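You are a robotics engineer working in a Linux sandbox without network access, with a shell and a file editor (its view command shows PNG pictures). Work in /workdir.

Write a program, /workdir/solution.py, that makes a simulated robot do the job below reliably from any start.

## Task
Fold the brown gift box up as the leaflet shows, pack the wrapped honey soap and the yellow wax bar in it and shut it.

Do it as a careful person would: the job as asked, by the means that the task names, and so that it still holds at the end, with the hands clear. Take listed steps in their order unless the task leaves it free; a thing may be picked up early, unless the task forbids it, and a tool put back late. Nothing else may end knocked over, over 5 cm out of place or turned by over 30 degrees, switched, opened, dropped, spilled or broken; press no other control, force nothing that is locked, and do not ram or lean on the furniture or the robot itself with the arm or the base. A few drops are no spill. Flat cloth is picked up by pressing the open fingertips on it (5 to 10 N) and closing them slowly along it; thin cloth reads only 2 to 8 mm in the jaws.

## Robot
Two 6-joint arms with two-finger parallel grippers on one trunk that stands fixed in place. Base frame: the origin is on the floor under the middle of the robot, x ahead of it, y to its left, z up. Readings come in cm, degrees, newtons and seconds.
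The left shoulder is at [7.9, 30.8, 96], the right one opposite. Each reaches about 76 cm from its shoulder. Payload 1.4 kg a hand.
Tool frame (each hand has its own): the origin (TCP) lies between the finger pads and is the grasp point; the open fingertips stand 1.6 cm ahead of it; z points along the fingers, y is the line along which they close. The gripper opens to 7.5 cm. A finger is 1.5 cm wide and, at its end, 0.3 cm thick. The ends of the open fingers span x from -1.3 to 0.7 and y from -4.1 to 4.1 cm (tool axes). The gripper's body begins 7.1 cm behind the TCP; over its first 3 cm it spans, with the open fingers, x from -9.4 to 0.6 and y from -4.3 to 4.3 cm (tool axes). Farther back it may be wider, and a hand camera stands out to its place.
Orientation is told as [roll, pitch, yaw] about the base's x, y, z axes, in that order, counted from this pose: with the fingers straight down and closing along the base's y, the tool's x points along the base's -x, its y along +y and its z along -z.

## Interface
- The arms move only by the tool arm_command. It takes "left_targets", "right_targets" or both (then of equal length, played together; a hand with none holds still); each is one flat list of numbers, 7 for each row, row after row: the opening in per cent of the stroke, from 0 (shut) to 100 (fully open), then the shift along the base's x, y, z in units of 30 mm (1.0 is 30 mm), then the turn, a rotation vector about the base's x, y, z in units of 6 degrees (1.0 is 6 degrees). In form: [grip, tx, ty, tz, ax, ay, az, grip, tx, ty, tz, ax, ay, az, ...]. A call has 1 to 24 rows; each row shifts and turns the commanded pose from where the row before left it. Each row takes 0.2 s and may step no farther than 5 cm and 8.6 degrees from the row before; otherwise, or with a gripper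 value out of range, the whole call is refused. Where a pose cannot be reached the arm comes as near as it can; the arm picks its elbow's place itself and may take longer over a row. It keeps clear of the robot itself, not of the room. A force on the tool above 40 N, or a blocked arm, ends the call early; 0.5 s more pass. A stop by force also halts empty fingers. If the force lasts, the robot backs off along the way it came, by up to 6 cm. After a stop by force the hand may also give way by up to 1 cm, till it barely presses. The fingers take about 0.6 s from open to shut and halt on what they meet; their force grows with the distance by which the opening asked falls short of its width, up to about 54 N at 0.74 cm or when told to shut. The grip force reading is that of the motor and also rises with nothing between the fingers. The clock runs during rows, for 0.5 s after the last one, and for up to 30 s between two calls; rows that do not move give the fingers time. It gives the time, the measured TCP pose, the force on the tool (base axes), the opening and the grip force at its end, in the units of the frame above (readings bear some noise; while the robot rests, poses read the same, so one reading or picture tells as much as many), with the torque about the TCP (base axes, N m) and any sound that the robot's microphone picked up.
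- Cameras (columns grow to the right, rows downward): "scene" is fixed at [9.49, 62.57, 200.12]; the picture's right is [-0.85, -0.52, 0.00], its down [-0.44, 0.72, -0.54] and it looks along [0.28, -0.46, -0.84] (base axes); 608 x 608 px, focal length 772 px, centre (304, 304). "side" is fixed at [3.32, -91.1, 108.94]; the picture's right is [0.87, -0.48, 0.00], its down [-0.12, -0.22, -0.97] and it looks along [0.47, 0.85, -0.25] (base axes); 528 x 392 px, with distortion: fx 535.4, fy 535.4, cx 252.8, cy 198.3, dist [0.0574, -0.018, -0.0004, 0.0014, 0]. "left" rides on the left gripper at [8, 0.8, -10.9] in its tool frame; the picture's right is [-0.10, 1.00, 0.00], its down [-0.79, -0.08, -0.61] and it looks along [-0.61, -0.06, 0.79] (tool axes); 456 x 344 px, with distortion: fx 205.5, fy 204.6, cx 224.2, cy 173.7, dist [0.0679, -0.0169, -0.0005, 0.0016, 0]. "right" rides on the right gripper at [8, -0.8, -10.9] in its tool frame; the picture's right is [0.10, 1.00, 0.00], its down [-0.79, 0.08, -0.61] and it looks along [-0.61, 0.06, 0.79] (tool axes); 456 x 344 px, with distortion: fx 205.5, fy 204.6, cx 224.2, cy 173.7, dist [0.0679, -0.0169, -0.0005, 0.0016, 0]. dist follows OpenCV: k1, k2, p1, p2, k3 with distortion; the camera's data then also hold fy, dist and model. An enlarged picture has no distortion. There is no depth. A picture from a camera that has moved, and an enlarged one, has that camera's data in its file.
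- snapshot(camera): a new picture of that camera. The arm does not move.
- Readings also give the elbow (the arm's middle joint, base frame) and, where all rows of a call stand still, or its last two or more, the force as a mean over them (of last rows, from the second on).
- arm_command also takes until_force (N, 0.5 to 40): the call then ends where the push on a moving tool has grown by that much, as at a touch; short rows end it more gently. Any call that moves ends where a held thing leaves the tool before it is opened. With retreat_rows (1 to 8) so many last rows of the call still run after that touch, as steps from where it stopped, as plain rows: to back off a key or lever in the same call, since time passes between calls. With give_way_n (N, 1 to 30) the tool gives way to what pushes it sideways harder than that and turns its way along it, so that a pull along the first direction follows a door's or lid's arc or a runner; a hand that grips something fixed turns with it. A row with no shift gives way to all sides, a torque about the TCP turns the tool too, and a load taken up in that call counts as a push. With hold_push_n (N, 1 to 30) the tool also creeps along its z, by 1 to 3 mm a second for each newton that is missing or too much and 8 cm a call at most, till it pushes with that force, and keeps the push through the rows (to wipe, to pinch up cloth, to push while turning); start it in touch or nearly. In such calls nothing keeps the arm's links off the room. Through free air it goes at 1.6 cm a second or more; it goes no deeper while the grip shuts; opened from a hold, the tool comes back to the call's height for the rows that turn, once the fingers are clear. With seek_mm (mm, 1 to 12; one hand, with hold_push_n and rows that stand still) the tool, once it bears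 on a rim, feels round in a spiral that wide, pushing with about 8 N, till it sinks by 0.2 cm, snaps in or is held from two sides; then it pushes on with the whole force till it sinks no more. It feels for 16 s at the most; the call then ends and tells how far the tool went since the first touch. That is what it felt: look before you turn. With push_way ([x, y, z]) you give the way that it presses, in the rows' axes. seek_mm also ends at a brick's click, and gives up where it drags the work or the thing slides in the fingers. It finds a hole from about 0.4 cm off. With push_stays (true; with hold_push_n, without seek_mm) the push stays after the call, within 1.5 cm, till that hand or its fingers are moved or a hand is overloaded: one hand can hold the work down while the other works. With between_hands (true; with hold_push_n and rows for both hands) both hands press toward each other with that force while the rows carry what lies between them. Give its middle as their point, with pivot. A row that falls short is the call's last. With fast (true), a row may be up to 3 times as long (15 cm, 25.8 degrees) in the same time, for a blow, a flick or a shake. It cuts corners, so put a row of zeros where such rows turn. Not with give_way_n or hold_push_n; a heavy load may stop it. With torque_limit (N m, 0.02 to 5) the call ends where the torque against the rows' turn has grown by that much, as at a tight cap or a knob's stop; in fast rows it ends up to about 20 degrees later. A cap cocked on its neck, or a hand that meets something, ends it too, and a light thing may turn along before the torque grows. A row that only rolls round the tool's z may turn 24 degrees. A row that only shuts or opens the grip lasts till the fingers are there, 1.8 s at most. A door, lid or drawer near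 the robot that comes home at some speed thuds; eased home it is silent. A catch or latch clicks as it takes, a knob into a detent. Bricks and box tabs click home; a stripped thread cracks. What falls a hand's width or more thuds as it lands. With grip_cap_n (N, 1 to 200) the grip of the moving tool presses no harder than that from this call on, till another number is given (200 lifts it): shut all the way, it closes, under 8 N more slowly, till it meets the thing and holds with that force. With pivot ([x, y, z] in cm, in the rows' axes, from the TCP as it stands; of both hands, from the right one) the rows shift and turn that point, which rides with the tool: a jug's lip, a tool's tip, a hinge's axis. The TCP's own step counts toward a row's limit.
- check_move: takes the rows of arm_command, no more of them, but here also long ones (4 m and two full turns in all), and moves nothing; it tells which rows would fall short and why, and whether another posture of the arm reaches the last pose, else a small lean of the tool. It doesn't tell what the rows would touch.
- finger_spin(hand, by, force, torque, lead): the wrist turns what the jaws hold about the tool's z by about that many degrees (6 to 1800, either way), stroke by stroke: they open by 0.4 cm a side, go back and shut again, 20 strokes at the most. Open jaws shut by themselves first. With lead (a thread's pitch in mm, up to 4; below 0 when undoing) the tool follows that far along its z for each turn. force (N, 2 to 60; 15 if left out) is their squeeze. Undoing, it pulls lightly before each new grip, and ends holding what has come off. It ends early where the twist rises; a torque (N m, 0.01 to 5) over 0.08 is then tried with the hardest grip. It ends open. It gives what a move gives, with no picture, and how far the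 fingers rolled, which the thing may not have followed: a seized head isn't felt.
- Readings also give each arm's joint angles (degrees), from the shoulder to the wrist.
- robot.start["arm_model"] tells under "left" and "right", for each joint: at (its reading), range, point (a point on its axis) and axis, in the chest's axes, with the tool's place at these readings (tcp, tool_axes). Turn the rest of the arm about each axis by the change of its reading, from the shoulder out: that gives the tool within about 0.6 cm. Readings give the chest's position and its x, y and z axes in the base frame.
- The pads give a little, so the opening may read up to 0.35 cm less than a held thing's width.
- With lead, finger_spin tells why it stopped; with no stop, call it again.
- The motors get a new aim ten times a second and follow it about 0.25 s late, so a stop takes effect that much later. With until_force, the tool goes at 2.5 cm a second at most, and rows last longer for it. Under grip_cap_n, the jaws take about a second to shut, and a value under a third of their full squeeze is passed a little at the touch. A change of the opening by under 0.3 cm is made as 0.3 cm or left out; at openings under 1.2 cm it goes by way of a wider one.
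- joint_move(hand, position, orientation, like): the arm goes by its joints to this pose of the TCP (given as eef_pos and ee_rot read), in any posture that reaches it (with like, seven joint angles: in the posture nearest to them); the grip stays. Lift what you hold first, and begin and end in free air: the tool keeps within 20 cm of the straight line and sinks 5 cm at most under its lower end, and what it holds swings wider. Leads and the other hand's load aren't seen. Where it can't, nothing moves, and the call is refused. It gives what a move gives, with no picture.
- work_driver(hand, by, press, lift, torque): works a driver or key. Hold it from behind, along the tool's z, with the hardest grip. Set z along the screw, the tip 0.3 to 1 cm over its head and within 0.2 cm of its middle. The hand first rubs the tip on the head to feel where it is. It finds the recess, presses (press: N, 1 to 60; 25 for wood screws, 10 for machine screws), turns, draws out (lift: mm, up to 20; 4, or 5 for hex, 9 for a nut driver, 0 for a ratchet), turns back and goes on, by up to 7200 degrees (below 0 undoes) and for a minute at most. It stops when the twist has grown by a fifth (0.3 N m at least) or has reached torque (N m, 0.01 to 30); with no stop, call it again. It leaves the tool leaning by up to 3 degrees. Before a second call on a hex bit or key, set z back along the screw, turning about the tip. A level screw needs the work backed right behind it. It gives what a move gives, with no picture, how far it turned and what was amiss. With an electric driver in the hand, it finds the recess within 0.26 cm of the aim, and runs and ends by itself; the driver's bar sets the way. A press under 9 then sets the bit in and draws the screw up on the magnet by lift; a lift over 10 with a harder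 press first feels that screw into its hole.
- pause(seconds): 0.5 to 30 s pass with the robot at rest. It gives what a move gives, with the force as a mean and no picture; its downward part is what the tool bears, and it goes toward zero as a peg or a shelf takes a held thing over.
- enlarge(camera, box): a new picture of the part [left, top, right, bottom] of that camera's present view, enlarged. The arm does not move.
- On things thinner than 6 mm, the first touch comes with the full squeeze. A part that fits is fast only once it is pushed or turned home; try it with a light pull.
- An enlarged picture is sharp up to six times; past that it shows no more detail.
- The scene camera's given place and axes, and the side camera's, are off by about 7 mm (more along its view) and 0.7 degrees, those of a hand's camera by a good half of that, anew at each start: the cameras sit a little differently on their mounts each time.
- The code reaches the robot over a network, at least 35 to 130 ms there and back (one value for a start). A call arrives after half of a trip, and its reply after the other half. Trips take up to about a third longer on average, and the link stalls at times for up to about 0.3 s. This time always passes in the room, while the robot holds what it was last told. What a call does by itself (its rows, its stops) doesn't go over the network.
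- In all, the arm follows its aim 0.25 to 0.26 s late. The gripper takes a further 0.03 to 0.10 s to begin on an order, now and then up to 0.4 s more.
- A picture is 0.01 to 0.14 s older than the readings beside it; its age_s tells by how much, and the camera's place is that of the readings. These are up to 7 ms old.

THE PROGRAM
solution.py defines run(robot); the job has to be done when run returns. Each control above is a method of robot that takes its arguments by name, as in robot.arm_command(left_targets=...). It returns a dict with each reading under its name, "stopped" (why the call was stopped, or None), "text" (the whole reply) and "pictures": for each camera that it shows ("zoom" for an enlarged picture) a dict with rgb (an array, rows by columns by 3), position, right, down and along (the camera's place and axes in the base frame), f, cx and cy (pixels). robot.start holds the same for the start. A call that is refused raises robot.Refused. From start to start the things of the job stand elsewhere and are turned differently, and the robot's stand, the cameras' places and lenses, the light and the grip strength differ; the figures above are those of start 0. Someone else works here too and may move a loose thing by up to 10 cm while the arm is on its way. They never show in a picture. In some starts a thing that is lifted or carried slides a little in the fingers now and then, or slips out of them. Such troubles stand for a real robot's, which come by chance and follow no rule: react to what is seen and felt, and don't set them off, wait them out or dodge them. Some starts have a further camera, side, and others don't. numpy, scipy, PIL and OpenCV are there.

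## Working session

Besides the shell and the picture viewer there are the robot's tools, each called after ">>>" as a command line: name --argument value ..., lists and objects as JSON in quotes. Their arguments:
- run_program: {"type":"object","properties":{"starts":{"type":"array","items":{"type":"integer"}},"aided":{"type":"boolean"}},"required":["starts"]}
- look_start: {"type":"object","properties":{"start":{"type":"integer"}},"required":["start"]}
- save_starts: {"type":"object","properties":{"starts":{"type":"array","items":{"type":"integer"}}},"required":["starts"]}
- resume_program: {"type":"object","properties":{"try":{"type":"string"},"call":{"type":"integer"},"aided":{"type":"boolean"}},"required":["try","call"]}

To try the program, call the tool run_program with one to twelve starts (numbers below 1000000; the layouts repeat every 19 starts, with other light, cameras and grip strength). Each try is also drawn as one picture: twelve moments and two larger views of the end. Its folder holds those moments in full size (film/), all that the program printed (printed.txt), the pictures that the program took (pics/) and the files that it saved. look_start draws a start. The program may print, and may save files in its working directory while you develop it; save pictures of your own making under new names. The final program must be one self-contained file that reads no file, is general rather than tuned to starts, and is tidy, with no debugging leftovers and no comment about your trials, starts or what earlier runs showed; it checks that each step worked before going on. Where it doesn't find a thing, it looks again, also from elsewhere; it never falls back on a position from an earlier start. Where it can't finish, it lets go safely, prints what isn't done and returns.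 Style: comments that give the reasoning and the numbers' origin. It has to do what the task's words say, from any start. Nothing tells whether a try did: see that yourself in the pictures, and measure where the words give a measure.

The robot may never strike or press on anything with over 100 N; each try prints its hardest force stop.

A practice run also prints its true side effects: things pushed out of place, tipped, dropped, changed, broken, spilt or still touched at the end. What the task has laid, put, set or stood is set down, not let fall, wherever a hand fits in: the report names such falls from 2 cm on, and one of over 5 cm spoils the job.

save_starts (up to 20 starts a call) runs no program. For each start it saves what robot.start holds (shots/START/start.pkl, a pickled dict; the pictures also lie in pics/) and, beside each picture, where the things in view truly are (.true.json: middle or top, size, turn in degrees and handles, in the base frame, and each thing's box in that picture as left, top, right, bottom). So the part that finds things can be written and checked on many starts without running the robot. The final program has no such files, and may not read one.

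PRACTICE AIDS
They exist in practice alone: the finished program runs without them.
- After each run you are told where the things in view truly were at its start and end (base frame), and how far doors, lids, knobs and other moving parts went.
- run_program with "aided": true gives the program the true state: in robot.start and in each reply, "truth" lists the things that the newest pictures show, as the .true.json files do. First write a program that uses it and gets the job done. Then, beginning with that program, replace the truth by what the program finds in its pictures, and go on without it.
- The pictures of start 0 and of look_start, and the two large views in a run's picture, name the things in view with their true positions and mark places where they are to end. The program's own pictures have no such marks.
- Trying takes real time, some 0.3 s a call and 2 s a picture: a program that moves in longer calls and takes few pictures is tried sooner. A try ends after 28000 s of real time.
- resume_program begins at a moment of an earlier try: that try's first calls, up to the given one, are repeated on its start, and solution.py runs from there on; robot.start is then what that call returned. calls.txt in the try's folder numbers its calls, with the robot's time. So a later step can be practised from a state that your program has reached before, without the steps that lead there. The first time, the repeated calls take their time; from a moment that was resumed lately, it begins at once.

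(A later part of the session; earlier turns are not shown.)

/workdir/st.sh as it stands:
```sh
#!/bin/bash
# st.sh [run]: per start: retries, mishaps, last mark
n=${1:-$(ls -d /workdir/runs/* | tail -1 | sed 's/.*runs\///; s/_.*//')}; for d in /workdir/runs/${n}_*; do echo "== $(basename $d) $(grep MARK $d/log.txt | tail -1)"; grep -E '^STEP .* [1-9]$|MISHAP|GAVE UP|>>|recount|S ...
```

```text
truly, at the end (base frame, cm): brown gift box middle [36.9, 0.0, 74.1], turned -91.0 degrees; wrapped honey soap middle [38.1, 2.7, 75.3], turned 179.0 degrees; brown gift box inside top [37.3, 0.0, 74.3], turned -91.0 degrees; yellow wax bar middle [37.7, -3.8, 75.1], turned -1.0 degrees; brown gift box left wall top middle [37.0, 9.0, 80.5], turned to 81.2 degrees (shut 90.0, open 0.0); brown gift box right wall top middle [36.8, -9.1, 80.5], turned to 80.6 degrees (shut 90.0, open 0.0); brown gift box left outer wall middle [37.0, 9.3, 77.3], turned to 89.6 degrees (shut 90.0, open 0.0); brown gift box left front ear middle [34.0, 9.0, 77.2], turned to 89.5 degrees (shut 90.0, open 0.0); brown gift box right outer wall middle [36.7, -9.4, 77.3], turned to 89.6 degrees (shut 90.0, open 0.0); brown gift box left inner wall middle [37.0, 8.6, 77.5], turned to 98.1 degrees (shut 90.0, open 0.0); brown gift box right front ear middle [33.7, -9.0, 77.2], turned to 89.5 degrees (shut 90.0, open 0.0); brown gift box left back ear middle [40.0, 8.9, 77.1], turned to 89.5 degrees (shut 90.0, open 0.0); brown gift box right inner wall middle [36.8, -8.7, 77.5], turned to 98.6 degrees (shut 90.0, open 0.0); brown gift box left lid wing middle [37.1, 7.7, 78.0], turned to 102.6 degrees (shut 90.0, open 0.0); brown gift box right back ear middle [39.7, -9.1, 77.1], turned to 89.5 degrees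 (shut 90.0, open 0.0); brown gift box right lid wing middle [36.9, -7.8, 78.0], turned to 102.0 degrees (shut 90.0, open 0.0)
truly, parts that move: brown gift box left front ear turns from 90 (shut) to 0 (open) degrees: -0 at the start, -4.4 to 147.3 on the way, 89.5 at the end; brown gift box right outer wall turns from 90 (shut) to 0 (open) degrees: -0 at the start, -0 to 90.4 on the way, 89.6 at the end; brown gift box right back ear turns from 90 (shut) to 0 (open) degrees: 0 at the start, -19.9 to 140.7 on the way, 89.5 at the end; brown gift box right wall top turns from 90 (shut) to 0 (open) degrees: 0 at the start, 0 to 98.9 on the way, 80.6 at the end; brown gift box back wall turns from 90 (shut) to 0 (open) degrees: -0 at the start, -0.2 to 143.6 on the way, 91.2 at the end; brown gift box right inner wall turns from 90 (shut) to 0 (open) degrees: 0 at the start, 0 to 110.7 on the way, 98.6 at the end; brown gift box right front ear turns from 90 (shut) to 0 (open) degrees: -0 at the start, -4.4 to 145.7 on the way, 89.5 at the end; brown gift box front wall turns from 90 (shut) to 0 (open) degrees: 0 at the start, 0 to 137 on the way, 89.2 at the end
The box is folded, packed and shut.

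start 361: the program ran to its end; ended at 1194 s after 722 calls; force stops 1, the hardest at 40 N; side effects: none; picture: runs/119_start361/film.png
truly, at the start (base frame, cm): brown gift box middle [43.5, -10.7, 74.1], turned -52.0 degrees; wrapped honey soap middle [69.2, 17.1, 75.0], turned -170.0 degrees; brown gift box inside top [43.8, -10.4, 74.3], turned -52.0 degrees; yellow wax bar middle [55.1, -43.3, 74.8], turned -160.0 degrees; brown gift box right front ear middle [43.8, -24.8, 74.1], turned to -0.0 degrees (shut 90.0, open 0.0); brown gift box left inner wall middle [31.7, 4.7, 74.1], turned to 0.0 degrees (shut 90.0, open 0.0)
truly, at the end (base frame, cm): brown gift box middle [37.1, 1.1, 74.1], turned -88.0 degrees; wrapped honey soap middle [38.0, 3.9, 75.3], turned -178.0 degrees; brown gift box inside top [37.5, 1.1, 74.3], turned -88.0 degrees; yellow wax bar middle [37.9, -2.5, 75.1], turned -179.0 degrees; brown gift box left wall top middle [36.8, 10.1, 80.5], turned to 82.9 degrees (shut 90.0, open 0.0); brown gift box left outer wall middle [36.8, 10.4, 77.3], turned to 89.6 degrees (shut 90.0, open 0.0); brown gift box left front ear middle [33.8, 10.0, 77.2], turned to 89.5 degrees (shut 90.0, open 0.0); brown gift box left inner wall middle [36.8, 9.7, 77.4], turned to 96.4 degrees (shut 90.0, open 0.0); brown gift box right wall top middle [37.4, -7.9, 80.5], turned to 82.8 degrees (shut 90.0, open 0.0); brown gift box left back ear middle [39.8, 10.2, 77.1], turned to 89.5 degrees (shut 90.0, open 0.0); brown gift box left lid wing middle [37.0, 8.9, 77.9], turned to 99.9 degrees (shut 90.0, open 0.0); brown gift box right outer wall middle [37.4, -8.3, 77.3], turned to 89.6 degrees (shut 90.0, open 0.0); brown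 gift box right front ear middle [34.3, -8.0, 77.2], turned to 89.5 degrees (shut 90.0, open 0.0); brown gift box right inner wall middle [37.4, -7.6, 77.4], turned to 96.5 degrees (shut 90.0, open 0.0); brown gift box right back ear middle [40.3, -7.8, 77.1], turned to 89.5 degrees (shut 90.0, open 0.0); brown gift box right lid wing middle [37.4, -6.6, 78.0], turned to 102.0 degrees (shut 90.0, open 0.0)
truly, parts that move: brown gift box right front ear turns from 90 (shut) to 0 (open) degrees: -0 at the start, -8.5 to 147.5 on the way, 89.5 at the end; brown gift box left inner wall turns from 90 (shut) to 0 (open) degrees: 0 at the start, 0 to 105.6 on the way, 96.4 at the end; brown gift box left lid wing turns from 90 (shut) to 0 (open) degrees: 0 at the start, 0 to 166.7 on the way, 99.9 at the end; brown gift box left back ear turns from 90 (shut) to 0 (open) degrees: 0 at the start, -21.9 to 140.8 on the way, 89.5 at the end; brown gift box left wall top turns from 90 (shut) to 0 (open) degrees: 0 at the start, -0.1 to 99.3 on the way, 82.9 at the end; brown gift box left outer wall turns from 90 (shut) to 0 (open) degrees: -0 at the start, -0.4 to 90.4 on the way, 89.6 at the end; brown gift box front wall turns from 90 (shut) to 0 (open) degrees: 0 at the start, 0 to 139 on the way, 89.2 at the end; brown gift box right wall top turns from 90 (shut) to 0 (open) degrees: 0 at the start, 0 to 99.1 on the way, 82.8 at the end
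Trying to lay the blank out: the hands are in each other's way or too near the robot.
Trying to lay the blank out: the move was stopped: stopped in row 10 (left hand): the force on the tool passed its limit at 40 N (the readings are from after the stop); the commanded pose is now the measured one.
The box is folded, packed and shut.

start 362: the program ran to its end; ended at 1166 s after 683 calls; force stops 1, the hardest at 40 N; side effects: none; picture: runs/119_start362/film.png
truly, at the start (base frame, cm): brown gift box middle [35.6, -8.9, 74.1], turned -98.0 degrees; wrapped honey soap middle [48.4, 18.2, 75.0], turned 131.0 degrees; brown gift box inside top [36.0, -9.0, 74.3], turned -98.0 degrees; yellow wax bar middle [48.1, -35.0, 74.8], turned -161.0 degrees; brown gift box right inner wall middle [33.0, -28.2, 74.1], turned to 0.0 degrees (shut 90.0, open 0.0); brown gift box right wall top middle [33.4, -24.8, 74.1], turned to 0.0 degrees (shut 90.0, open 0.0); brown gift box left inner wall middle [38.2, 10.3, 74.1], turned to 0.0 degrees (shut 90.0, open 0.0); brown gift box right outer wall middle [33.9, -21.3, 74.1], turned to -0.0 degrees (shut 90.0, open 0.0); brown gift box right front ear middle [25.7, -19.1, 74.1], turned to -0.0 degrees (shut 90.0, open 0.0); brown gift box right back ear middle [42.4, -21.3, 74.1], turned to 0.0 degrees (shut 90.0, open 0.0); brown gift box left wall top middle [37.7, 6.9, 74.1], turned to 0.0 degrees (shut 90.0, open 0.0)
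truly, at the end (base frame, cm): brown gift box middle [36.6, -0.3, 74.1], turned -89.0 degrees; wrapped honey soap middle [37.2, 2.5, 75.3], turned -179.0 degrees; brown gift box inside top [37.0, -0.3, 74.3], turned -89.0 degrees; yellow wax bar middle [37.6, -3.7, 75.1], turned 180.0 degrees; brown gift box right wall top middle [36.8, -9.4, 80.5], turned to 81.8 degrees (shut 90.0, open 0.0); brown gift box left wall top middle [36.5, 8.7, 80.5], turned to 82.5 degrees (shut 90.0, open 0.0); brown gift box right outer wall middle [36.8, -9.7, 77.3], turned to 89.6 degrees (shut 90.0, open 0.0); brown gift box right front ear middle [33.7, -9.4, 77.2], turned to 89.5 degrees (shut 90.0, open 0.0); brown gift box right inner wall middle [36.8, -9.0, 77.5], turned to 97.5 degrees (shut 90.0, open 0.0); brown gift box left outer wall middle [36.5, 9.0, 77.3], turned to 89.6 degrees (shut 90.0, open 0.0); brown gift box right back ear middle [39.7, -9.3, 77.1], turned to 89.5 degrees (shut 90.0, open 0.0); brown gift box left front ear middle [33.5, 8.6, 77.2], turned to 89.5 degrees (shut 90.0, open 0.0); brown gift box right lid wing middle [36.9, -8.1, 77.9], turned to 101.7 degrees (shut 90.0, open 0.0); brown gift box left inner wall middle [36.5, 8.3, 77.4], turned to 96.8 degrees (shut 90.0, open 0.0); brown gift box left back ear middle [39.5, 8.7, 77.1], turned to 89.5 degrees (shut 90.0, open 0.0); brown gift box left lid wing middle [36.7, 7.4, 77.9], turned to 100.1 degrees (shut 90.0, open 0.0)
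truly, parts that move: brown gift box right inner wall turns from 90 (shut) to 0 (open) degrees: 0 at the start, 0 to 111.4 on the way, 97.5 at the end; brown gift box right wall top turns from 90 (shut) to 0 (open) degrees: 0 at the start, -0.1 to 98.8 on the way, 81.8 at the end; brown gift box left inner wall turns from 90 (shut) to 0 (open) degrees: 0 at the start, 0 to 109.6 on the way, 96.8 at the end; brown gift box right outer wall turns from 90 (shut) to 0 (open) degrees: -0 at the start, -0.1 to 90.4 on the way, 89.6 at the end; brown gift box right front ear turns from 90 (shut) to 0 (open) degrees: -0 at the start, -6.6 to 147.6 on the way, 89.5 at the end; brown gift box right back ear turns from 90 (shut) to 0 (open) degrees: 0 at the start, -23.2 to 142.6 on the way, 89.5 at the end; brown gift box left wall top turns from 90 (shut) to 0 (open) degrees: 0 at the start, -0.1 to 99.3 on the way, 82.5 at the end; brown gift box left outer wall turns from 90 (shut) to 0 (open) degrees: -0 at the start, -0 to 90.4 on the way, 89.6 at the end
Trying to fold the back wall: the move was stopped: stopped in row 11 (right hand): the force on the tool passed its limit at 40 N (the readings are from after the stop); the commanded pose is now the measured one.
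The box is folded, packed and shut.

start 363: the program ran to its end; ended at 1305 s after 833 calls; force stops 0; side effects: none; picture: runs/119_start363/film.png
truly, at the start (base frame, cm): brown gift box middle [37.4, -2.8, 74.1], turned -103.0 degrees; wrapped honey soap middle [39.5, 24.8, 75.0], turned -9.0 degrees; brown gift box inside top [37.8, -2.9, 74.3], turned -103.0 degrees; yellow wax bar middle [48.8, -34.9, 74.8], turned 13.0 degrees; brown gift box left front ear middle [31.7, 10.2, 74.1], turned to -0.0 degrees (shut 90.0, open 0.0); brown gift box right outer wall middle [34.7, -15.0, 74.1], turned to -0.0 degrees (shut 90.0, open 0.0); brown gift box right wall top middle [33.9, -18.4, 74.1], turned to 0.0 degrees (shut 90.0, open 0.0); brown gift box right inner wall middle [33.2, -21.7, 74.1], turned to 0.0 degrees (shut 90.0, open 0.0); brown gift box right back ear middle [43.1, -15.7, 74.1], turned to 0.0 degrees (shut 90.0, open 0.0); brown gift box left outer wall middle [40.2, 9.4, 74.1], turned to -0.0 degrees (shut 90.0, open 0.0); brown gift box left wall top middle [40.9, 12.8, 74.1], turned to 0.0 degrees (shut 90.0, open 0.0); brown gift box right front ear middle [26.7, -12.0, 74.1], turned to -0.0 degrees (shut 90.0, open 0.0); brown gift box left inner wall middle [41.7, 16.2, 74.1], turned to 0.0 degrees (shut 90.0, open 0.0); brown gift box front wall middle [29.1, -0.9, 74.1], turned to 0.0 degrees (shut 90.0, open 0.0); brown gift box back wall middle [45.8, -4.7, 74.1], turned to -0.0 degrees (shut 90.0, open 0.0); brown gift box right lid wing middle [51.7, -16.8, 74.1], turned to 0.0 degrees (shut 90.0, open 0.0)
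truly, at the end (base frame, cm): brown gift box middle [53.5, -8.4, 74.1], turned -87.0 degrees; wrapped honey soap middle [53.3, -5.0, 75.3], turned 1.0 degrees; brown gift box inside top [53.9, -8.4, 74.3], turned -87.0 degrees; yellow wax bar middle [53.7, -12.0, 75.1], turned 0.0 degrees; brown gift box right front ear middle [51.0, -17.6, 77.2], turned to 89.5 degrees (shut 90.0, open 0.0); brown gift box right wall top middle [54.0, -17.4, 80.5], turned to 82.5 degrees (shut 90.0, open 0.0); brown gift box right lid wing middle [55.2, -16.1, 84.5], turned to 102.0 degrees (shut 90.0, open 0.0); brown gift box right outer wall middle [54.0, -17.8, 77.3], turned to 89.6 degrees (shut 90.0, open 0.0); brown gift box right inner wall middle [54.0, -17.1, 77.4], turned to 96.8 degrees (shut 90.0, open 0.0); brown gift box tuck flap middle [52.3, -8.5, 90.2], turned to 68.3 degrees (shut 90.0, open 0.0); brown gift box right back ear middle [57.0, -17.3, 77.1], turned to 89.5 degrees (shut 90.0, open 0.0); brown gift box front wall middle [48.1, -8.7, 77.3], turned to 90.0 degrees (shut 90.0, open 0.0); brown gift box lid middle [57.0, -8.3, 85.3], turned to 21.3 degrees (shut 90.0, open 0.0); brown gift box back wall middle [58.9, -8.2, 77.3], turned to 90.3 degrees (shut 90.0, open 0.0); brown gift box left wall top middle [53.1, 0.6, 80.5], turned to 84.0 degrees (shut 90.0, open 0.0); brown gift box left front ear middle [50.1, 0.4, 77.2], turned to 89.5 degrees (shut 90.0, open 0.0)
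truly, parts that move: brown gift box left front ear turns from 90 (shut) to 0 (open) degrees: -0 at the start, -4.4 to 144.6 on the way, 89.5 at the end; brown gift box right outer wall turns from 90 (shut) to 0 (open) degrees: -0 at the start, -0 to 90.4 on the way, 89.6 at the end; brown gift box right wall top turns from 90 (shut) to 0 (open) degrees: 0 at the start, -0.2 to 98.6 on the way, 82.5 at the end; brown gift box right inner wall turns from 90 (shut) to 0 (open) degrees: 0 at the start, -0.1 to 111.3 on the way, 96.8 at the end; brown gift box right back ear turns from 90 (shut) to 0 (open) degrees: 0 at the start, -20.5 to 139.5 on the way, 89.5 at the end; brown gift box left outer wall turns from 90 (shut) to 0 (open) degrees: -0 at the start, -0 to 90.4 on the way, 89.6 at the end; brown gift box left wall top turns from 90 (shut) to 0 (open) degrees: 0 at the start, -0.1 to 99.3 on the way, 84 at the end; brown gift box right front ear turns from 90 (shut) to 0 (open) degrees: -0 at the start, -4.4 to 148.5 on the way, 89.5 at the end
Trying to lock the left side: the hands are in each other's way or too near the robot.
Trying to shut the lid: the fingers missed the card.
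Trying to shut the lid: the fingers missed the card.
Trying to shut the lid: the fingers missed the card.
Trying to shut the lid: the fingers missed the card.
Trying to shut the lid: the fingers missed the card.
Trying to shut the lid: the fingers missed the card.
Not done: could not shut the lid; the steps after that were left undone.

start 364: the program ran to its end; ended at 1188 s after 748 calls; force stops 0; side effects: none; picture: runs/119_start364/film.png
truly, at the start (base frame, cm): brown gift box middle [45.7, -14.7, 74.1], turned -32.0 degrees; wrapped honey soap middle [59.3, 33.1, 75.0], turned 125.0 degrees; brown gift box inside top [45.9, -14.3, 74.3], turned -32.0 degrees; yellow wax bar middle [59.4, -39.1, 74.8], turned 84.0 degrees; brown gift box front wall middle [41.2, -21.9, 74.1], turned to 0.0 degrees (shut 90.0, open 0.0); brown gift box left front ear middle [31.6, -15.8, 74.1], turned to -0.0 degrees (shut 90.0, open 0.0); brown gift box right front ear middle [50.9, -27.8, 74.1], turned to -0.0 degrees (shut 90.0, open 0.0)
truly, at the end (base frame, cm): brown gift box middle [36.7, 0.8, 74.1], turned -88.0 degrees; wrapped honey soap middle [37.5, 3.5, 75.3], turned -178.0 degrees; brown gift box inside top [37.1, 0.8, 74.3], turned -88.0 degrees; brown gift box left wall top middle [36.5, 9.8, 80.5], turned to 81.6 degrees (shut 90.0, open 0.0); brown gift box right wall top middle [37.0, -8.2, 80.5], turned to 82.2 degrees (shut 90.0, open 0.0); brown gift box left outer wall middle [36.5, 10.1, 77.3], turned to 89.6 degrees (shut 90.0, open 0.0); brown gift box left front ear middle [33.4, 9.7, 77.2], turned to 89.5 degrees (shut 90.0, open 0.0); brown gift box left inner wall middle [36.5, 9.4, 77.5], turned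 to 97.7 degrees (shut 90.0, open 0.0); brown gift box left back ear middle [39.4, 9.9, 77.1], turned to 89.5 degrees (shut 90.0, open 0.0); brown gift box right outer wall middle [37.0, -8.6, 77.3], turned to 89.6 degrees (shut 90.0, open 0.0); brown gift box left lid wing middle [36.6, 8.6, 77.9], turned to 99.8 degrees (shut 90.0, open 0.0); brown gift box right front ear middle [33.9, -8.3, 77.2], turned to 89.5 degrees (shut 90.0, open 0.0); brown gift box right inner wall middle [37.0, -7.9, 77.4], turned to 97.1 degrees (shut 90.0, open 0.0); brown gift box right back ear middle [39.9, -8.1, 77.1], turned to 89.5 degrees (shut 90.0, open 0.0); brown gift box right lid wing middle [37.0, -6.9, 78.0], turned to 102.8 degrees (shut 90.0, open 0.0); brown gift box lid middle [36.8, 0.8, 80.2], turned to 91.4 degrees (shut 90.0, open 0.0)
truly, parts that move: brown gift box front wall turns from 90 (shut) to 0 (open) degrees: 0 at the start, 0 to 137.6 on the way, 89.2 at the end; brown gift box left front ear turns from 90 (shut) to 0 (open) degrees: -0 at the start, -5.7 to 149.4 on the way, 89.5 at the end; brown gift box right front ear turns from 90 (shut) to 0 (open) degrees: -0 at the start, -5.7 to 147 on the way, 89.5 at the end; brown gift box left lid wing turns from 90 (shut) to 0 (open) degrees: 0 at the start, 0 to 167 on the way, 99.8 at the end; brown gift box left back ear turns from 90 (shut) to 0 (open) degrees: 0 at the start, -16.5 to 140.7 on the way, 89.5 at the end; brown gift box tuck flap turns from 90 (shut) to 0 (open) degrees: -0 at the start, -0 to 115.2 on the way, 88.2 at the end; brown gift box right outer wall turns from 90 (shut) to 0 (open) degrees: -0 at the start, -0 to 90.4 on the way, 89.6 at the end; brown gift box right wall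 top turns from 90 (shut) to 0 (open) degrees: 0 at the start, -0.1 to 97.2 on the way, 82.2 at the end
Trying to lay the blank out: the left hand cannot reach [54. 35. 77.].
The box is folded, packed and shut.
```

```bash
cd /workdir && ./st.sh
```

```text
== 119_start344 MARK shut call 656 t 1087.60 cpu 40
STEP pack the soap and the wax bar 1
  >> 602 the right forearm leant on something, up to 5 N
PEEK end 656 38.5 0.4 -88.0 0.0 Rwi=103 Lwi=102
== 119_start356 MARK shut call 667 t 1106.20 cpu 39
  >> 380 stopped in row 1 (right hand): the held thing left the tool; the commanded pose is now the measured one
SLACK left stopped in row 1 (right hand): the held thing left the tool; the commanded pose is now the measured one
recount left True 0.1 -0.2 0.3
  >> 438 stopped in row 1 (left hand): the held thing left the tool; the commanded pose is now the measured one
SLACK right stopped in row 1 (left hand): the held thing left the tool; the commanded pose is now the measured one
recount right True 0.2 0.2 0.3
STEP pack the soap and the wax bar 1
PEEK end 667 37.7 0.1 -91.0 0.0 Rwi=100 Lwi=102
== 119_start357 MARK shut call 643 t 1116.50 cpu 36
  >> 356 stopped in row 1 (right hand): the held thing left the tool; the commanded pose is now the measured one
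SLACK left stopped in row 1 (right hand): the held thing left the tool; the commanded pose is now the measured one
recount left True 0.5 -0.4 0.2
  >> 414 stopped in row 1 (left hand): the held thing left the tool; the commanded pose is now the measured one
SLACK right stopped in row 1 (left hand): the held thing left the tool; the commanded pose is now the measured one
recount right True 0.4 0.5 0.4
STEP pack the soap and the wax bar 1
PEEK end 643 37.4 0.8 -91.0 0.0 Rwi=103 Lwi=101
== 119_start358 
MISHAP 123 the box is not to be seen as expected
STEP lay the blank out 1
MISHAP 199 the right hand cannot reach [ 71. -25.  84.]
STEP lay the blank out 2
  >> 260 stopped in row 5 (right hand): the force on the tool passed its limit at 40 N (the readings are from after the stop); the commanded pose is now the measured one
MISHAP 260 the move was stopped: stopped in row 5 (right hand): the force on the tool passed its limit at 40 N (the readings are from after the stop); the commanded pose 
MISHAP 267 the right hand cannot reach [ 55. -27.  97.]
STEP lay the blank out 4
MISHAP 326 the right hand cannot reach [ 72. -23.  84.]
STEP lay the blank out 5
MISHAP 384 the right hand cannot reach [ 71. -23.  84.]
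STEP lay the blank out 6
MISHAP 442 the right hand cannot reach [ 71. -23.  84.]
GAVE UP lay the blank out
== 119_start359 MARK shut call 652 t 1130.10 cpu 37
STEP pack the soap and the wax bar 1
PEEK end 652 36.8 0.6 -89.0 0.0 Rwi=102 Lwi=103
== 119_start360 MARK shut call 674 t 1117.00 cpu 39
  >> 376 stopped in row 1 (right hand): the held thing left the tool; the commanded pose is now the measured one
SLACK left stopped in row 1 (right hand): the held thing left the tool; the commanded pose is now the measured one
recount left True 0.1 -0.1 0.3
STEP pack the soap and the wax bar 1
PEEK end 674 36.9 0.0 -91.0 0.0 Rin=99 Rwi=102 Lwi=103
== 119_start361 MARK shut call 722 t 1193.50 cpu 45
  >> 64 left hand out of reach, approached as far as the arm can: row 12 (row 12: joint 3 at its end (1 is at the shoulder); short by 2.2 cm and 6.0 degrees)
MISHAP 64 the hands are in each other's way or too near the robot
  >> 68 stopped in row 10 (left hand): the force on the tool passed its limit at 40 N (the readings are from after the stop); the commanded pose is now the measured one
MISHAP 68 the move was stopped: stopped in row 10 (left hand): the force on the tool passed its limit at 40 N (the readings are from after the stop); the commanded pose i
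recount left True 0.3 0.0 0.1
STEP lay the blank out 2
  >> 493 stopped in row 1 (left hand): the held thing left the tool; the commanded pose is now the measured one
SLACK right stopped in row 1 (left hand): the held thing left the tool; the commanded pose is now the measured one
recount right True 0.1 0.2 0.2
STEP pack the soap and the wax bar 1
PEEK end 722 37.1 1.1 -88.0 0.0 Rwi=102 Lwi=100
== 119_start362 MARK shut call 683 t 1165.80 cpu 42
  >> 191 stopped in row 11 (right hand): the force on the tool passed its limit at 40 N (the readings are from after the stop); the commanded pose is now the measured one
SLACK right stopped in row 11 (right hand): the force on the tool passed its limit at 40 N (the readings are from after the stop); the commanded pose is now the measured 
MISHAP 191 the move was stopped: stopped in row 11 (right hand): the force on the tool passed its limit at 40 N (the readings are from after the stop); the commanded pose
recount right True -0.2 -1.0 0.9
STEP fold the back wall 1
  >> 447 stopped in row 1 (left hand): the held thing left the tool; the commanded pose is now the measured one
SLACK right stopped in row 1 (left hand): the held thing left the tool; the commanded pose is now the measured one
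recount right True 0.2 0.4 0.2
STEP pack the soap and the wax bar 1
PEEK end 683 36.6 -0.3 -89.0 0.0 Rwi=102 Lwi=100
== 119_start363 MARK tuck call 666 t 1082.20 cpu 38
  >> 390 stopped in row 1 (right hand): the held thing left the tool; the commanded pose is now the measured one
SLACK left stopped in row 1 (right hand): the held thing left the tool; the commanded pose is now the measured one
  >> 447 stopped in row 1 (left hand): the held thing left the tool; the commanded pose is now the measured one
SLACK right stopped in row 1 (left hand): the held thing left the tool; the commanded pose is now the measured one
  >> 452 left hand out of reach, approached as far as the arm can: row 1 (row 1: the arm would meet the other arm; short by 0.7 cm and 0.0 degrees)
  >> 453 left hand out of reach, approached as far as the arm can: row 1 (row 1: the arm would meet the other arm; short by 1.2 cm and 1.0 degrees)
  >> 454 left hand out of reach, approached as far as the arm can: row 1 (row 1: the arm would meet the other arm; short by 1.9 cm and 1.0 degrees)
MISHAP 454 the hands are in each other's way or too near the robot
  >> 459 left hand out of reach, approached as far as the arm can: row 2 (row 2: the arm would meet the other arm; short by 1.2 cm and 0.0 degrees)
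recount left True -0.1 -0.3 0.1
recount right True 0.1 -0.0 0.4
STEP lock the left side 1
STEP pack the soap and the wax bar 1
STEP shut the lid 1
MISHAP 709 the fingers missed the card
STEP shut the lid 2
MISHAP 730 the fingers missed the card
STEP shut the lid 3
MISHAP 751 the fingers missed the card
STEP shut the lid 4
MISHAP 772 the fingers missed the card
STEP shut the lid 5
MISHAP 793 the fingers missed the card
STEP shut the lid 6
MISHAP 814 the fingers missed the card
GAVE UP shut the lid
== 119_start364 MARK shut call 748 t 1187.60 cpu 41
MISHAP 62 the left hand cannot reach [54. 35. 77.]
STEP lay the blank out 1
  >> 519 stopped in row 1 (left hand): the held thing left the tool; the commanded pose is now the measured one
SLACK right stopped in row 1 (left hand): the held thing left the tool; the commanded pose is now the measured one
recount right True 0.2 0.6 0.3
STEP pack the soap and the wax bar 1
PEEK end 748 36.7 0.8 -88.0 0.0 Rwi=103 Lwi=100
```

```bash
cd /workdir && cat runs/119_start358/log.txt | cut -c1-170 | head -80; cat fin/55_arrange.py
```

```text
STEP lay the blank out 0
fit1 c25 s q0.00/262 box 42.0 0.0 0 (err -0.6 4.9 51)
fit2 c25 l q0.91/207 box 44.0 -4.5 -46 (err 1.4 0.4 5)
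fit3 c25 l q0.91/161 box 43.0 -4.6 -48 (err 0.4 0.3 3)
fit4 c25 l q0.92/145 box 42.5 -4.5 -49 (err -0.1 0.4 2)
tips left -0.6 -1.0 0.9 -0.4 2.10
fit13 c49 s q0.00/221 box 42.4 -3.7 -50 (err -0.2 1.2 1)
fit14 c49 s q0.00/221 box 42.4 -3.7 -50 (err -0.2 1.2 1)
fit15 c49 s q0.00/221 box 42.4 -3.7 -50 (err -0.2 1.2 1)
fit16 c49 r q0.95/209 box 41.9 -4.2 -51 (err -0.7 0.7 0)
tips right 0.2 -2.6 1.2 -2.5 3.97
fit27 c51 s q0.00/220 box 41.5 -4.6 -51 (err -1.1 0.3 0)
fit28 c51 s q0.00/220 box 41.5 -4.6 -51 (err -1.1 0.3 0)
fit29 c51 s q0.00/220 box 41.5 -4.6 -51 (err -1.1 0.3 0)
bar31 c51 soap rrr q0.53 at 68.9 -22.8 1.0 95 (err 44.5 -57.2 0.0 65)
bar32 c51 soap rrr q0.16 at 70.0 -23.1 1.0 89 (err 45.6 -57.5 0.0 59)
bar33 c51 soap rrr q0.01 at 47.9 -13.1 1.0 42 (err 23.5 -47.6 0.0 12)
bar34 c51 soap rrr q-0.04 at 73.5 -23.6 1.0 86 (err 49.1 -58.0 0.0 56)
bar35 c51 soap rll q0.00 at 83.9 -37.1 1.0 147 (err 59.5 -71.6 0.0 -63)
bar37 c52 soap l q0.48 at 68.4 9.0 1.0 35 (err 44.0 -25.5 0.0 5)
bar38 c52 soap l q0.45 at 68.0 12.1 1.0 97 (err 43.6 -22.4 0.0 67)
bar39 c52 soap l q0.19 at 68.3 9.5 1.0 97 (err 43.9 -25.0 0.0 67)
bar40 c52 soap l q0.00 at 71.4 -11.5 1.0 70 (err 47.0 -46.0 0.0 40)
bar41 c52 soap l q0.30 at 70.2 -8.0 1.0 70 (err 45.8 -42.5 0.0 40)
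bar44 c57 soap sl q0.00 at 66.2 -26.1 1.0 171 (err 41.8 -60.6 0.0 -39)
bar45 c57 soap ls q0.66 at 22.6 35.0 1.0 28 (err -1.8 0.5 0.0 -2)
bar46 c57 soap l q0.41 at 65.8 -21.3 1.0 25 (err 41.4 -55.8 0.0 -5)
bar48 c59 wax  rll q0.97 at 34.1 -30.4 0.8 14 (err -1.1 -0.3 0.0 2)
places 33.0 0.0 5.00 38.0 0.0
bar50 c63 soap l q0.94 at 22.8 35.0 1.0 29 (err -1.6 0.5 0.0 -1)
bar52 c80 soap l q0.90 at 39.9 39.0 1.0 1 (err -1.8 0.5 0.0 0)
bar54 c85 wax  r q1.00 at 34.3 -30.1 0.8 14 (err -1.0 -0.0 0.0 2)
bar56 c102 wax  r q1.00 at 39.9 -38.9 0.8 -1 (err -1.0 -0.1 0.0 -0)
fit57 c107 lrs q0.64/676 box 41.6 -4.6 -51 (err -1.0 0.3 0)
fit58 c107 lrs q0.64/676 box 41.6 -4.6 -51 (err -1.0 0.3 0)
fit59 c107 lrs q0.64/676 box 41.6 -4.6 -51 (err -1.0 0.3 0)
stroke 51.9 9.7 40.0 14.4 42.3 -18.6 44.2 -15.1 to 37.2 -3.0 -23.93
fit60 c115 lrs q0.60/397 box 37.9 -2.1 -28 (err -1.3 0.3 0)
fit61 c115 lrs q0.60/397 box 37.9 -2.1 -28 (err -1.3 0.3 0)
fit62 c115 lrs q0.60/397 box 37.9 -2.1 -28 (err -1.3 0.3 0)
stroke 53.0 18.2 38.4 24.4 44.1 -14.7 45.0 -9.0 to 33.9 -0.5 -1.10
fit63 c123 lrs q0.55/322 box 33.9 0.1 -3 (err -1.3 0.4 0)
fit64 c123 lrs q0.55/322 box 33.9 0.1 -3 (err -1.3 0.4 0)
fit65 c123 lrs q0.55/322 box 33.9 0.1 -3 (err -1.3 0.4 0)
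MISHAP 123 the box is not to be seen as expected
PEEK mishap 126 35.2 -0.3 -3.0 0.0 
STEP lay the blank out 1
fit66 c157 s q0.00/211 box 33.9 -0.5 -1 (err -1.3 -0.2 2)
tips left -0.8 -0.3 0.5 -0.1 1.63
fit78 c181 s q0.00/219 box 34.1 0.0 -3 (err -1.1 0.3 0)
fit79 c181 s q0.00/219 box 34.1 0.0 -3 (err -1.1 0.3 0)
fit80 c181 s q0.00/219 box 34.1 0.0 -3 (err -1.1 0.3 0)
tips right -0.3 -0.4 0.7 -0.5 1.63
fit92 c183 s q0.00/219 box 34.0 0.0 -3 (err -1.2 0.3 0)
fit93 c183 s q0.00/219 box 34.0 0.0 -3 (err -1.2 0.3 0)
fit94 c183 s q0.00/219 box 34.0 0.0 -3 (err -1.2 0.3 0)
bar96 c183 soap rrr q0.62 at 68.2 -23.0 1.0 89 (err 26.6 -61.5 0.0 88)
bar97 c183 soap rrr q0.39 at 68.2 -22.9 1.0 88 (err 26.6 -61.5 0.0 87)
bar98 c183 soap rrr q0.36 at 74.3 -24.3 1.0 159 (err 32.7 -62.8 0.0 -22)
bar99 c183 soap sls q0.00 at 28.9 22.1 1.0 69 (err -12.7 -16.4 0.0 68)
bar100 c183 soap slr q-0.01 at 42.9 6.2 1.0 25 (err 1.2 -32.4 0.0 24)
bar102 c183 wax  rll q0.99 at 39.9 -39.0 0.8 -1 (err -1.0 -0.2 0.0 -0)
places 33.0 0.0 5.00 38.0 0.0
bar104 c189 soap r q-0.02 at 64.5 -24.8 1.0 88 (err 22.9 -63.3 0.0 87)
bar105 c189 soap r q0.13 at 69.5 -18.6 1.0 69 (err 27.9 -57.1 0.0 68)
bar106 c189 soap r q0.04 at 70.5 -15.8 1.0 86 (err 28.9 -54.3 0.0 85)
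bar107 c189 soap r q0.08 at 70.6 -14.8 1.0 88 (err 29.0 -53.4 0.0 87)
bar110 c194 soap r q0.00 at 36.6 -22.4 1.0 14 (err -5.0 -60.9 0.0 13)
bar112 c196 soap r q0.00 at 61.3 -22.8 1.0 86 (err 19.7 -61.3 0.0 85)
bar113 c196 soap rs q0.33 at 68.7 -26.4 1.0 -24 (err 27.1 -64.9 0.0 -25)
bar114 c196 soap r q0.93 at 71.9 -24.6 1.0 -1 (err 30.3 -63.1 0.0 -2)
MISHAP 199 the right hand cannot reach [ 71. -25.  84.]
PEEK mishap 202 35.2 -0.3 -3.0 0.0 
STEP lay the blank out 2
fit115 c231 s q0.00/219 box 34.0 0.0 -3 (err -1.2 0.3 0)
tips left -0.5 -0.2 0.2 -1.0 2.36
fit127 c255 s q0.00/219 box 34.0 0.0 -3 (err -1.2 0.3 0)
fit128 c255 s q0.00/219 box 34.0 0.0 -3 (err -1.2 0.3 0)
fit129 c255 s q0.00/219 box 34.0 0.0 -3 (err -1.2 0.3 0)
tips right 0.0 -0.3 0.6 -0.4 1.02
# ======================================================================================
# Arranging the table. The hands lean well only from their own sides, so the blank is
# folded in two places: first with its lid to one side, then turned with its lid far.
# ======================================================================================

FLAT_RIM = RIM_POINT[::4] * (1, 1, 0)
BASE_RIM = RIM_POINT[np.abs(RIM_POINT[:, 1]) < 5.6][::3] * (1, 1, 0)    # with both walls up
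# Spots to press on: the middles of the larger panels.
PRESS_SPOTS = np.array([(u * s, v, CARD) for s in (1, -1) for u, v in (
    (5, -8.5), (5, 0), (5, 8.5), (4.5, 17), (4, 25), (11.3, -8.3), (11.3, 8.3), (10.8, 17.5),
    (12.5, 0), (19, 0))])
PACKING_LEANS = (33, 30, 36, 26)    # at which the hand fits between the front wall and the lid


def route(table, start, goal, rim, middle=ZERO):
    """Poses from start to goal that keep a rim off the leaflet, and what that way costs.
    The way may bulge to any side."""
    turn, a, b = wrap(yaw_of(goal) - yaw_of(start)), apply(start, middle), apply(goal, middle)
    shares = np.linspace(0, 1, 2 + int(norm(b - a) / 1.2 + abs(turn) / 4))
    straight = np.array([shifted(about(a, Z, s * turn), s * (b - a)) @ start for s in shares])
    rims, bow = np.array([apply(m, rim) for m in straight]), sin(180 * shares)[:, None]

    def cost(bulge):
        room = table.room(rims + (bow * bulge)[:, None]).min(axis=1)
        inside = table.inside(a + shares[:, None] * (b - a) + bow * bulge)
        return (np.mean(np.maximum(1.5 - room, 0) ** 2) * 10 + np.mean(np.maximum(7 - inside, 0) ** 2)
                + 0.1 * norm(bulge))

    bulge = min(block((-5, -2.5, 0, 3), (-6, -3, 0, 3, 6), (0,)), key=cost)
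    return [shifted(m, k * bulge) for m, k in zip(straight, bow)], cost(bulge)


def choose_places(table, box):
    """Where to fold the walls, and where to do the rest: the poses that suit the arms best,
    with the floor on the table and room behind the box."""
    def second_cost(x):
        room = table.room(block((x + 6,), (-12, -6, 0, 6, 12), (0,))).min()
        return abs(x - 38) + 2 * max(0, 11 - room) + 3 * max(0, 8 - table.inside(x * X))

    second = on_table(min(np.arange(35, 40.1, 0.5), key=second_cost), 0, -90)

    def first_cost(place):
        return (0.3 * abs(place[0, 3] - 33) + max(0, 8 - table.inside(place[:3, 3]))
                + 0.04 * abs(wrap(yaw_of(place) - yaw_of(box)))
                + route(table, box, place, FLAT_RIM, CENTROID)[1]
                + route(table, place, second, BASE_RIM)[1])

    return min((on_table(x, 0, yaw) for x in (31.5, 33, 34.5) for yaw in (5, 175)), key=first_cost), second


def pointing(arm, place):
    """The shut fingertip at a place. The farther that is, the more the hand has to lean; close to
    the robot it leans the other way, which keeps its camera off the stand."""
    away, close = (place - arm.points[1]) * (1, 1, 0), np.interp(place[0], (19, 26), (1, 0))
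    bearing = np.degrees(np.arctan2(away[1], away[0])) * (1 - close)
    lean = np.interp(norm(away), (25, 40, 50, 60, 68), (0, 8, 20, 34, 43)) - 28 * close
    return tool_at(place, rot(Z, bearing) @ rot(Y, -lean) @ rot(Z, -0.55 * bearing) @ DOWN)


def drag(hands, tracks):
    """Press a fingertip of each given arm on something and move it along its track. The pads
    grip (friction 1) better than things do on the cloth (0.7)."""
    paths = {arm: [pointing(arm, place) for place in track] for arm, track in tracks.items()}

    def all_move(waypoints, step):
        first, *second = (waypoints(arm, path) for arm, path in paths.items())
        hands.move(next(iter(paths)), *first, beside=sum(second, []), step=step)

    def pulling(arm, path):
        return [To(m, force=6 * (0.7 * way - Z)) for m, way in zip(path[1:], unit(np.diff(tracks[arm], axis=0)))]

    for arm in paths:
        arm.bias = np.zeros(6)
    all_move(lambda arm, path: [To(shifted(path[0], 7 * Z), 0, ZERO, TIP)], 3)
    all_move(lambda arm, path: [shifted(path[0], Z)], 2)
    all_move(lambda arm, path: [path[0], To(force=-6 * Z)], 0.4)
    all_move(pulling, 3)
    # Lift from where the fingers are, not from where they were aimed, or they drag on.
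    all_move(lambda arm, path: [To(hands.where(arm), force=-6 * Z), To(force=ZERO),
                                shifted(hands.where(arm), Z), shifted(hands.where(arm), 9 * Z)], 3)


def plan_stroke(job, way):
    """Two fingertip tracks, far apart, that carry the blank along as much of a way as can be."""
    hands, table = job.hands, job.table
    tracks = np.stack([apply(m, PRESS_SPOTS) for m in way], axis=1)
    # The fingers creep over the card by up to a third of their way, and must not leave it.
    crept = np.stack([apply(inverse(m), apply(m, PRESS_SPOTS) * 4 / 3 - tracks[:, 0] / 3) for m in way], axis=1)
    usable = on_blank(crept) & (table.inside(tracks) > 2.5) & (table.room(tracks) > 11) & (tracks[..., 0] > 26)
    left, right = (usable & (norm(tracks[..., :2] - arm.points[1, :2]) < 58)
                   & (arm.side * tracks[..., 1] > -9) for arm in hands.arms)
    apart = tracks[:, None, :, 1] - tracks[None, :, :, 1]
    counts = np.cumprod(left[:, None] & right[None] & (apart > 19), axis=2)[..., :14].sum(axis=2)
    merit = counts + 0.2 * np.minimum(norm(tracks[:, None, 0] - tracks[None, :, 0]), 32)
    for best in np.argsort(-merit, axis=None)[:25]:
        pair = np.unravel_index(best, merit.shape)
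        count = counts[pair]
        stroke = {arm: tracks[i, :count] for arm, i in zip(hands.arms, pair)}
        if count > 1 and all(arm.reaches([pointing(arm, p) for p in track[::-3]] + [pointing(arm, track[0])])
                             for arm, track in stroke.items()):
            return stroke, way[count - 1]
    raise Trouble("the hands find no hold on the blank")


def place_blank(job, goal, leeway=1):
    hands, eyes = job.hands, job.eyes
    for leeway in leeway + np.maximum(np.arange(12) - 5, 0) / 5:     # less strict after many strokes
        miss = difference(goal, eyes.box)
        if norm(miss[:3]) < 1.2 * leeway and abs(miss[5]) < 4 * leeway:
            return
        stroke, end = plan_stroke(job, route(job.table, eyes.box, goal, FLAT_RIM, CENTROID)[0])
        log("stroke", *[t[i][:2] for t in stroke.values() for i in (0, -1)], "to", end[:2, 3], yaw_of(end))  #DEV
        drag(hands, stroke)
        eyes.expect(end)
        eyes.look(moved=3)
    raise Trouble("the blank does not follow the fingers")


def grasp_on(bar, flip, lean):
    """The hand's pose in a bar's frame: across its width, the fingertips 0.75 over its bottom."""
    return tool_at((0.75 - bar.size[2] / 2) * Z, rot(Z, flip) @ rot(Y, -lean) @ DOWN)


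def nearer_arm(hands, bar):
    return hands.left if bar.pose[1, 3] > 0 else hands.right


def footprint(bar, place):
    """The first two coordinates of the bar's four corners."""
    return apply(place, block((-1, 1), (-1, 1), (0,)) * bar.size / 2)[:, :2]


def in_box(job, bar):
    middle = apply(inverse(job.eyes.box), bar.pose[:3, 3])
    return bool(job.locked) and (np.abs(middle[:2]) < (SIDE, WALL)).all()


def plan_grasp(job, bar, leans, onward):
    """A grasp that is in reach, even if the bar should lie a little nearer to the robot than it
    was seen, as are the poses to which onward(grasp) carries the bar."""
    arm, nearer = nearer_arm(job.hands, bar), shifted(bar.pose, -1.3 * X)
    for flip in sorted((0, 180), key=lambda flip: abs(wrap(yaw_of(bar.pose) + flip))):
        for lean in leans if abs(wrap(yaw_of(bar.pose) + flip)) < 100 else ():
            grasp = grasp_on(bar, flip, lean)
            poses = [m @ grasp for m in [shifted(nearer, 7 * Z), nearer, bar.pose] + onward(grasp)]
            body = apply(poses[2], hand_parts(OPEN)[2])
            if job.table.room(body).min() > -2 and job.hands.can_follow(arm, poses):
                return grasp
    return None


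def peer_into_box(job, arm):
    """Pictures, among them one of the box's whole floor. For that the hand has to be turned,
    which it does beside the box, where its fins clear the lid."""
    x, y = job.eyes.box[0, 3] - 4.5, arm.side * job.eyes.box[1, 3]
    beside = hand_pose(arm, x, y + 27, 15, 8, 10, 85)
    job.hands.travel(arm, To(beside, OPEN), hand_pose(arm, x, y + 9, 12, 8, 10, 85))
    job.eyes.glance()
    job.hands.travel(arm, beside)
    park(job.hands, arm)
    return job.eyes.pictures


def look_for(job, bar, within=15):
    """Find a bar from where the hands are, else from a few other places at their own sides."""
    hands, eyes = job.hands, job.eyes
    arm = nearer_arm(hands, bar) if bar.pose is not None else hands.left
    if bar.find([eyes.shoot(arm.name)], eyes.shape, within):
        return
    park(hands, *hands.arms)
    pictures = [eyes.shoot("scene", np.array([45, 0, TABLE]), 60)]
    for arm in (arm, hands.other(arm)):
        for place in SIDE_VIEWS:
            if bar.find(pictures, eyes.shape):
                return park(hands, *hands.arms)
            hands.travel(arm, hand_pose(arm, *place))
            pictures.append(eyes.shoot(arm.name))
        park(hands, arm)
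        if job.locked:
            pictures += peer_into_box(job, arm)
    if not bar.find(pictures, eyes.shape):
        raise Trouble(f"the {bar.name} was not found")


def hover_over(hands, arm, tool, gap):
    """Go to 7 cm over a pose, in an arch."""
    hover = shifted(tool, 7 * Z)
    arch = min(8, norm(difference(hover, arm.aim.pose)[:2]) / 2)
    hands.travel(arm, To(blend(arm.aim.pose, shifted(hover, arch * Z), 0.7), gap, ZERO, TIP), hover)


def pick_up(job, bar, leans, onward, gap=OPEN):
    """Grip a bar where it lies. Returns the arm and the grasp, or None if none is in reach."""
    hands = job.hands
    for _ in range(4):
        arm, before = nearer_arm(hands, bar), bar.pose
        grasp = plan_grasp(job, bar, leans, onward)
        if grasp is None:
            return None
        # Someone may move the bar meanwhile, so look again from right above it. In the box
        # it can't be seen well from there, but it can't have gone far either.
        hover_over(hands, arm, bar.pose @ grasp, gap)
        if not in_box(job, bar):
            look_for(job, bar)
        if bar.pose[:3, 0] @ before[:3, 0] < 0:
            bar.pose = bar.pose @ pose(rot(Z, 180))
        moved = difference(bar.pose, before)
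        if norm(moved[:3]) > 1.5 or norm(moved[3:]) > 12:
            continue
        hover_over(hands, arm, bar.pose @ grasp, gap)       # glare may have made it look from elsewhere
        hands.move(arm, shifted(bar.pose @ grasp, 2.5 * Z), step=1.5)
        hands.settle(arm)
        hands.move(arm, bar.pose @ grasp, step=0.8)
        hands.settle(arm)
        if abs(hands.grip(arm, 0, 20) - bar.size[1]) < 0.6:
            arm.trail = [arm.aim.pose]
            return arm, grasp
        let_loose(hands, arm, gap)
        if in_box(job, bar):
            break
        look_for(job, bar)
    raise Trouble(f"the {bar.name} could not be gripped")


def carry(job, arm, bar, grasp, places, step):
    """Take the bar in the jaws through these places."""
    for place in places:
        job.hands.move(arm, place @ grasp, step=step)
        if job.hands.gap(arm) < bar.size[1] - 0.6:
            raise Trouble(f"the {bar.name} slipped out")
        arm.trail.append(arm.aim.pose)
        bar.pose = place
    job.hands.settle(arm)


def let_loose(hands, arm, gap):
    arm.trail = []
    hands.grip(arm, min(gap, OPEN))
    hands.travel(arm, shifted(arm.aim.pose, 7 * Z), step=1.5)


def in_the_way(job, bar):
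    """Does the bar lie where the card or the hands will come low over the table?"""
    zone = block(np.arange(22, 56), np.arange(-33, 34), (TABLE,))
    return bar.distance(zone).min() < 1 or bar.distance(job.swept).min() < 2.5


def spare_places(job, bar):
    """Places at the bar's side of the table that are out of the way, the handiest first."""
    side, trial = nearer_arm(job.hands, bar).side, copy(bar)
    others = np.array([b.pose[:3, 3] for b in job.bars if b is not bar])
    spots = block(np.arange(30, 58, 2), side * np.arange(24, 50, 1.5), (TABLE,))
    for spot in sorted(spots, key=lambda spot: norm(spot - (40, side * 39, TABLE))):
        trial.pose = bar.lying(*spot[:2], 0)
        if (job.table.inside(spot) > 5 and job.table.room(spot) > 13 and norm(others - spot).min() > 12
                and not in_the_way(job, trial)):
            yield trial.pose


def draw_aside(job, bar):
    """Where a bar can't be gripped, draw it toward the hand's side with a fingertip on its top."""
    hands, arm = job.hands, nearer_arm(job.hands, bar)
    if bar.pose[0, 3] < 22:     # the stand hides it, except from a hand that looks along its foot
        hands.travel(arm, To(hand_pose(arm, 27, arm.side * bar.pose[1, 3] + 2, 12, 0, -15, 90), OPEN))
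        look_for(job, bar)
        park(hands, arm)
    top, along = apply(bar.pose, bar.size * Z / 2), bar.pose[:3, 0] * np.sign(bar.pose[0, 0])
    if top[0] < 18:             # the robot lets no fingertip come nearer than x = 17
        top += (bar.size[0] / 2 - 1.8) * along
        top[0] = max(top[0], 17.3)
    pull = unit((np.array([42, 32 * arm.side, 0]) - top) * (1, 1, 0))
    drag(hands, {arm: top + np.arange(0, 10, 1.2)[:, None] * pull})
    bar.pose = shifted(bar.pose, 8 * pull)
    look_for(job, bar)
    park(hands, arm)


def set_aside(job, bar):
    """Carry a bar, a centimetre over the table, to where it is out of the way and lies straight."""
    hands = job.hands
    place = next(spare_places(job, bar), None)
    if place is None:
        raise Trouble(f"there is no room for the {bar.name}")

    def onward(grasp):
        goal = place @ pose(rot(Z, 0 if grasp[1, 1] > 0 else 180))
        return [shifted(blend(bar.pose, goal, share), Z) for share in np.linspace(0, 1, 5)] + [goal]

    held = pick_up(job, bar, (12, 0, 24, 32), onward)
    if not held:
        return draw_aside(job, bar)
    arm, grasp = held
    *over, goal = onward(grasp)
    carry(job, arm, bar, grasp, over, 2)
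    carry(job, arm, bar, grasp, [goal], 0.4)
    let_loose(hands, arm, bar.size[1] + 1.6)
    look_for(job, bar)
    park(hands, arm)


def arrange(job):
    """Find everything, set the bars aside and bring the blank to its first place."""
    hands, eyes = job.hands, job.eyes
    eyes.floor = []
    pictures = survey(hands, eyes, moved=30)
    job.table = Table(pictures, eyes.shape)
    eyes.ignore_floor(job.table.near_edge)
    job.bars = both_bars(job.table)
    for bar in job.bars:
        if not bar.find(pictures, eyes.shape):
            look_for(job, bar)
    first, job.place = choose_places(job.table, eyes.box)
    job.first_place = first
    log("places", first[:2, 3], yaw_of(first), job.place[:2, 3])  #DEV
    job.swept = np.concatenate(
        [apply(m, FLAT_RIM) for m in route(job.table, eyes.box, first, FLAT_RIM, CENTROID)[0]]
        + [apply(m, BASE_RIM) for m in route(job.table, first, job.place, BASE_RIM)[0]])
    for bar in job.bars:
        for _ in range(4):
            if not in_the_way(job, bar) and plan_grasp(job, bar, PACKING_LEANS, lambda grasp: []) is not None:
                break
            set_aside(job, bar)
    eyes.look(moved=1)
    place_blank(job, first)
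    # The fine work is done here, so this is where the arms should be known best.
    survey(hands, eyes, moved=0.3)
    place_blank(job, first)
    eyes.begin_folding()
```

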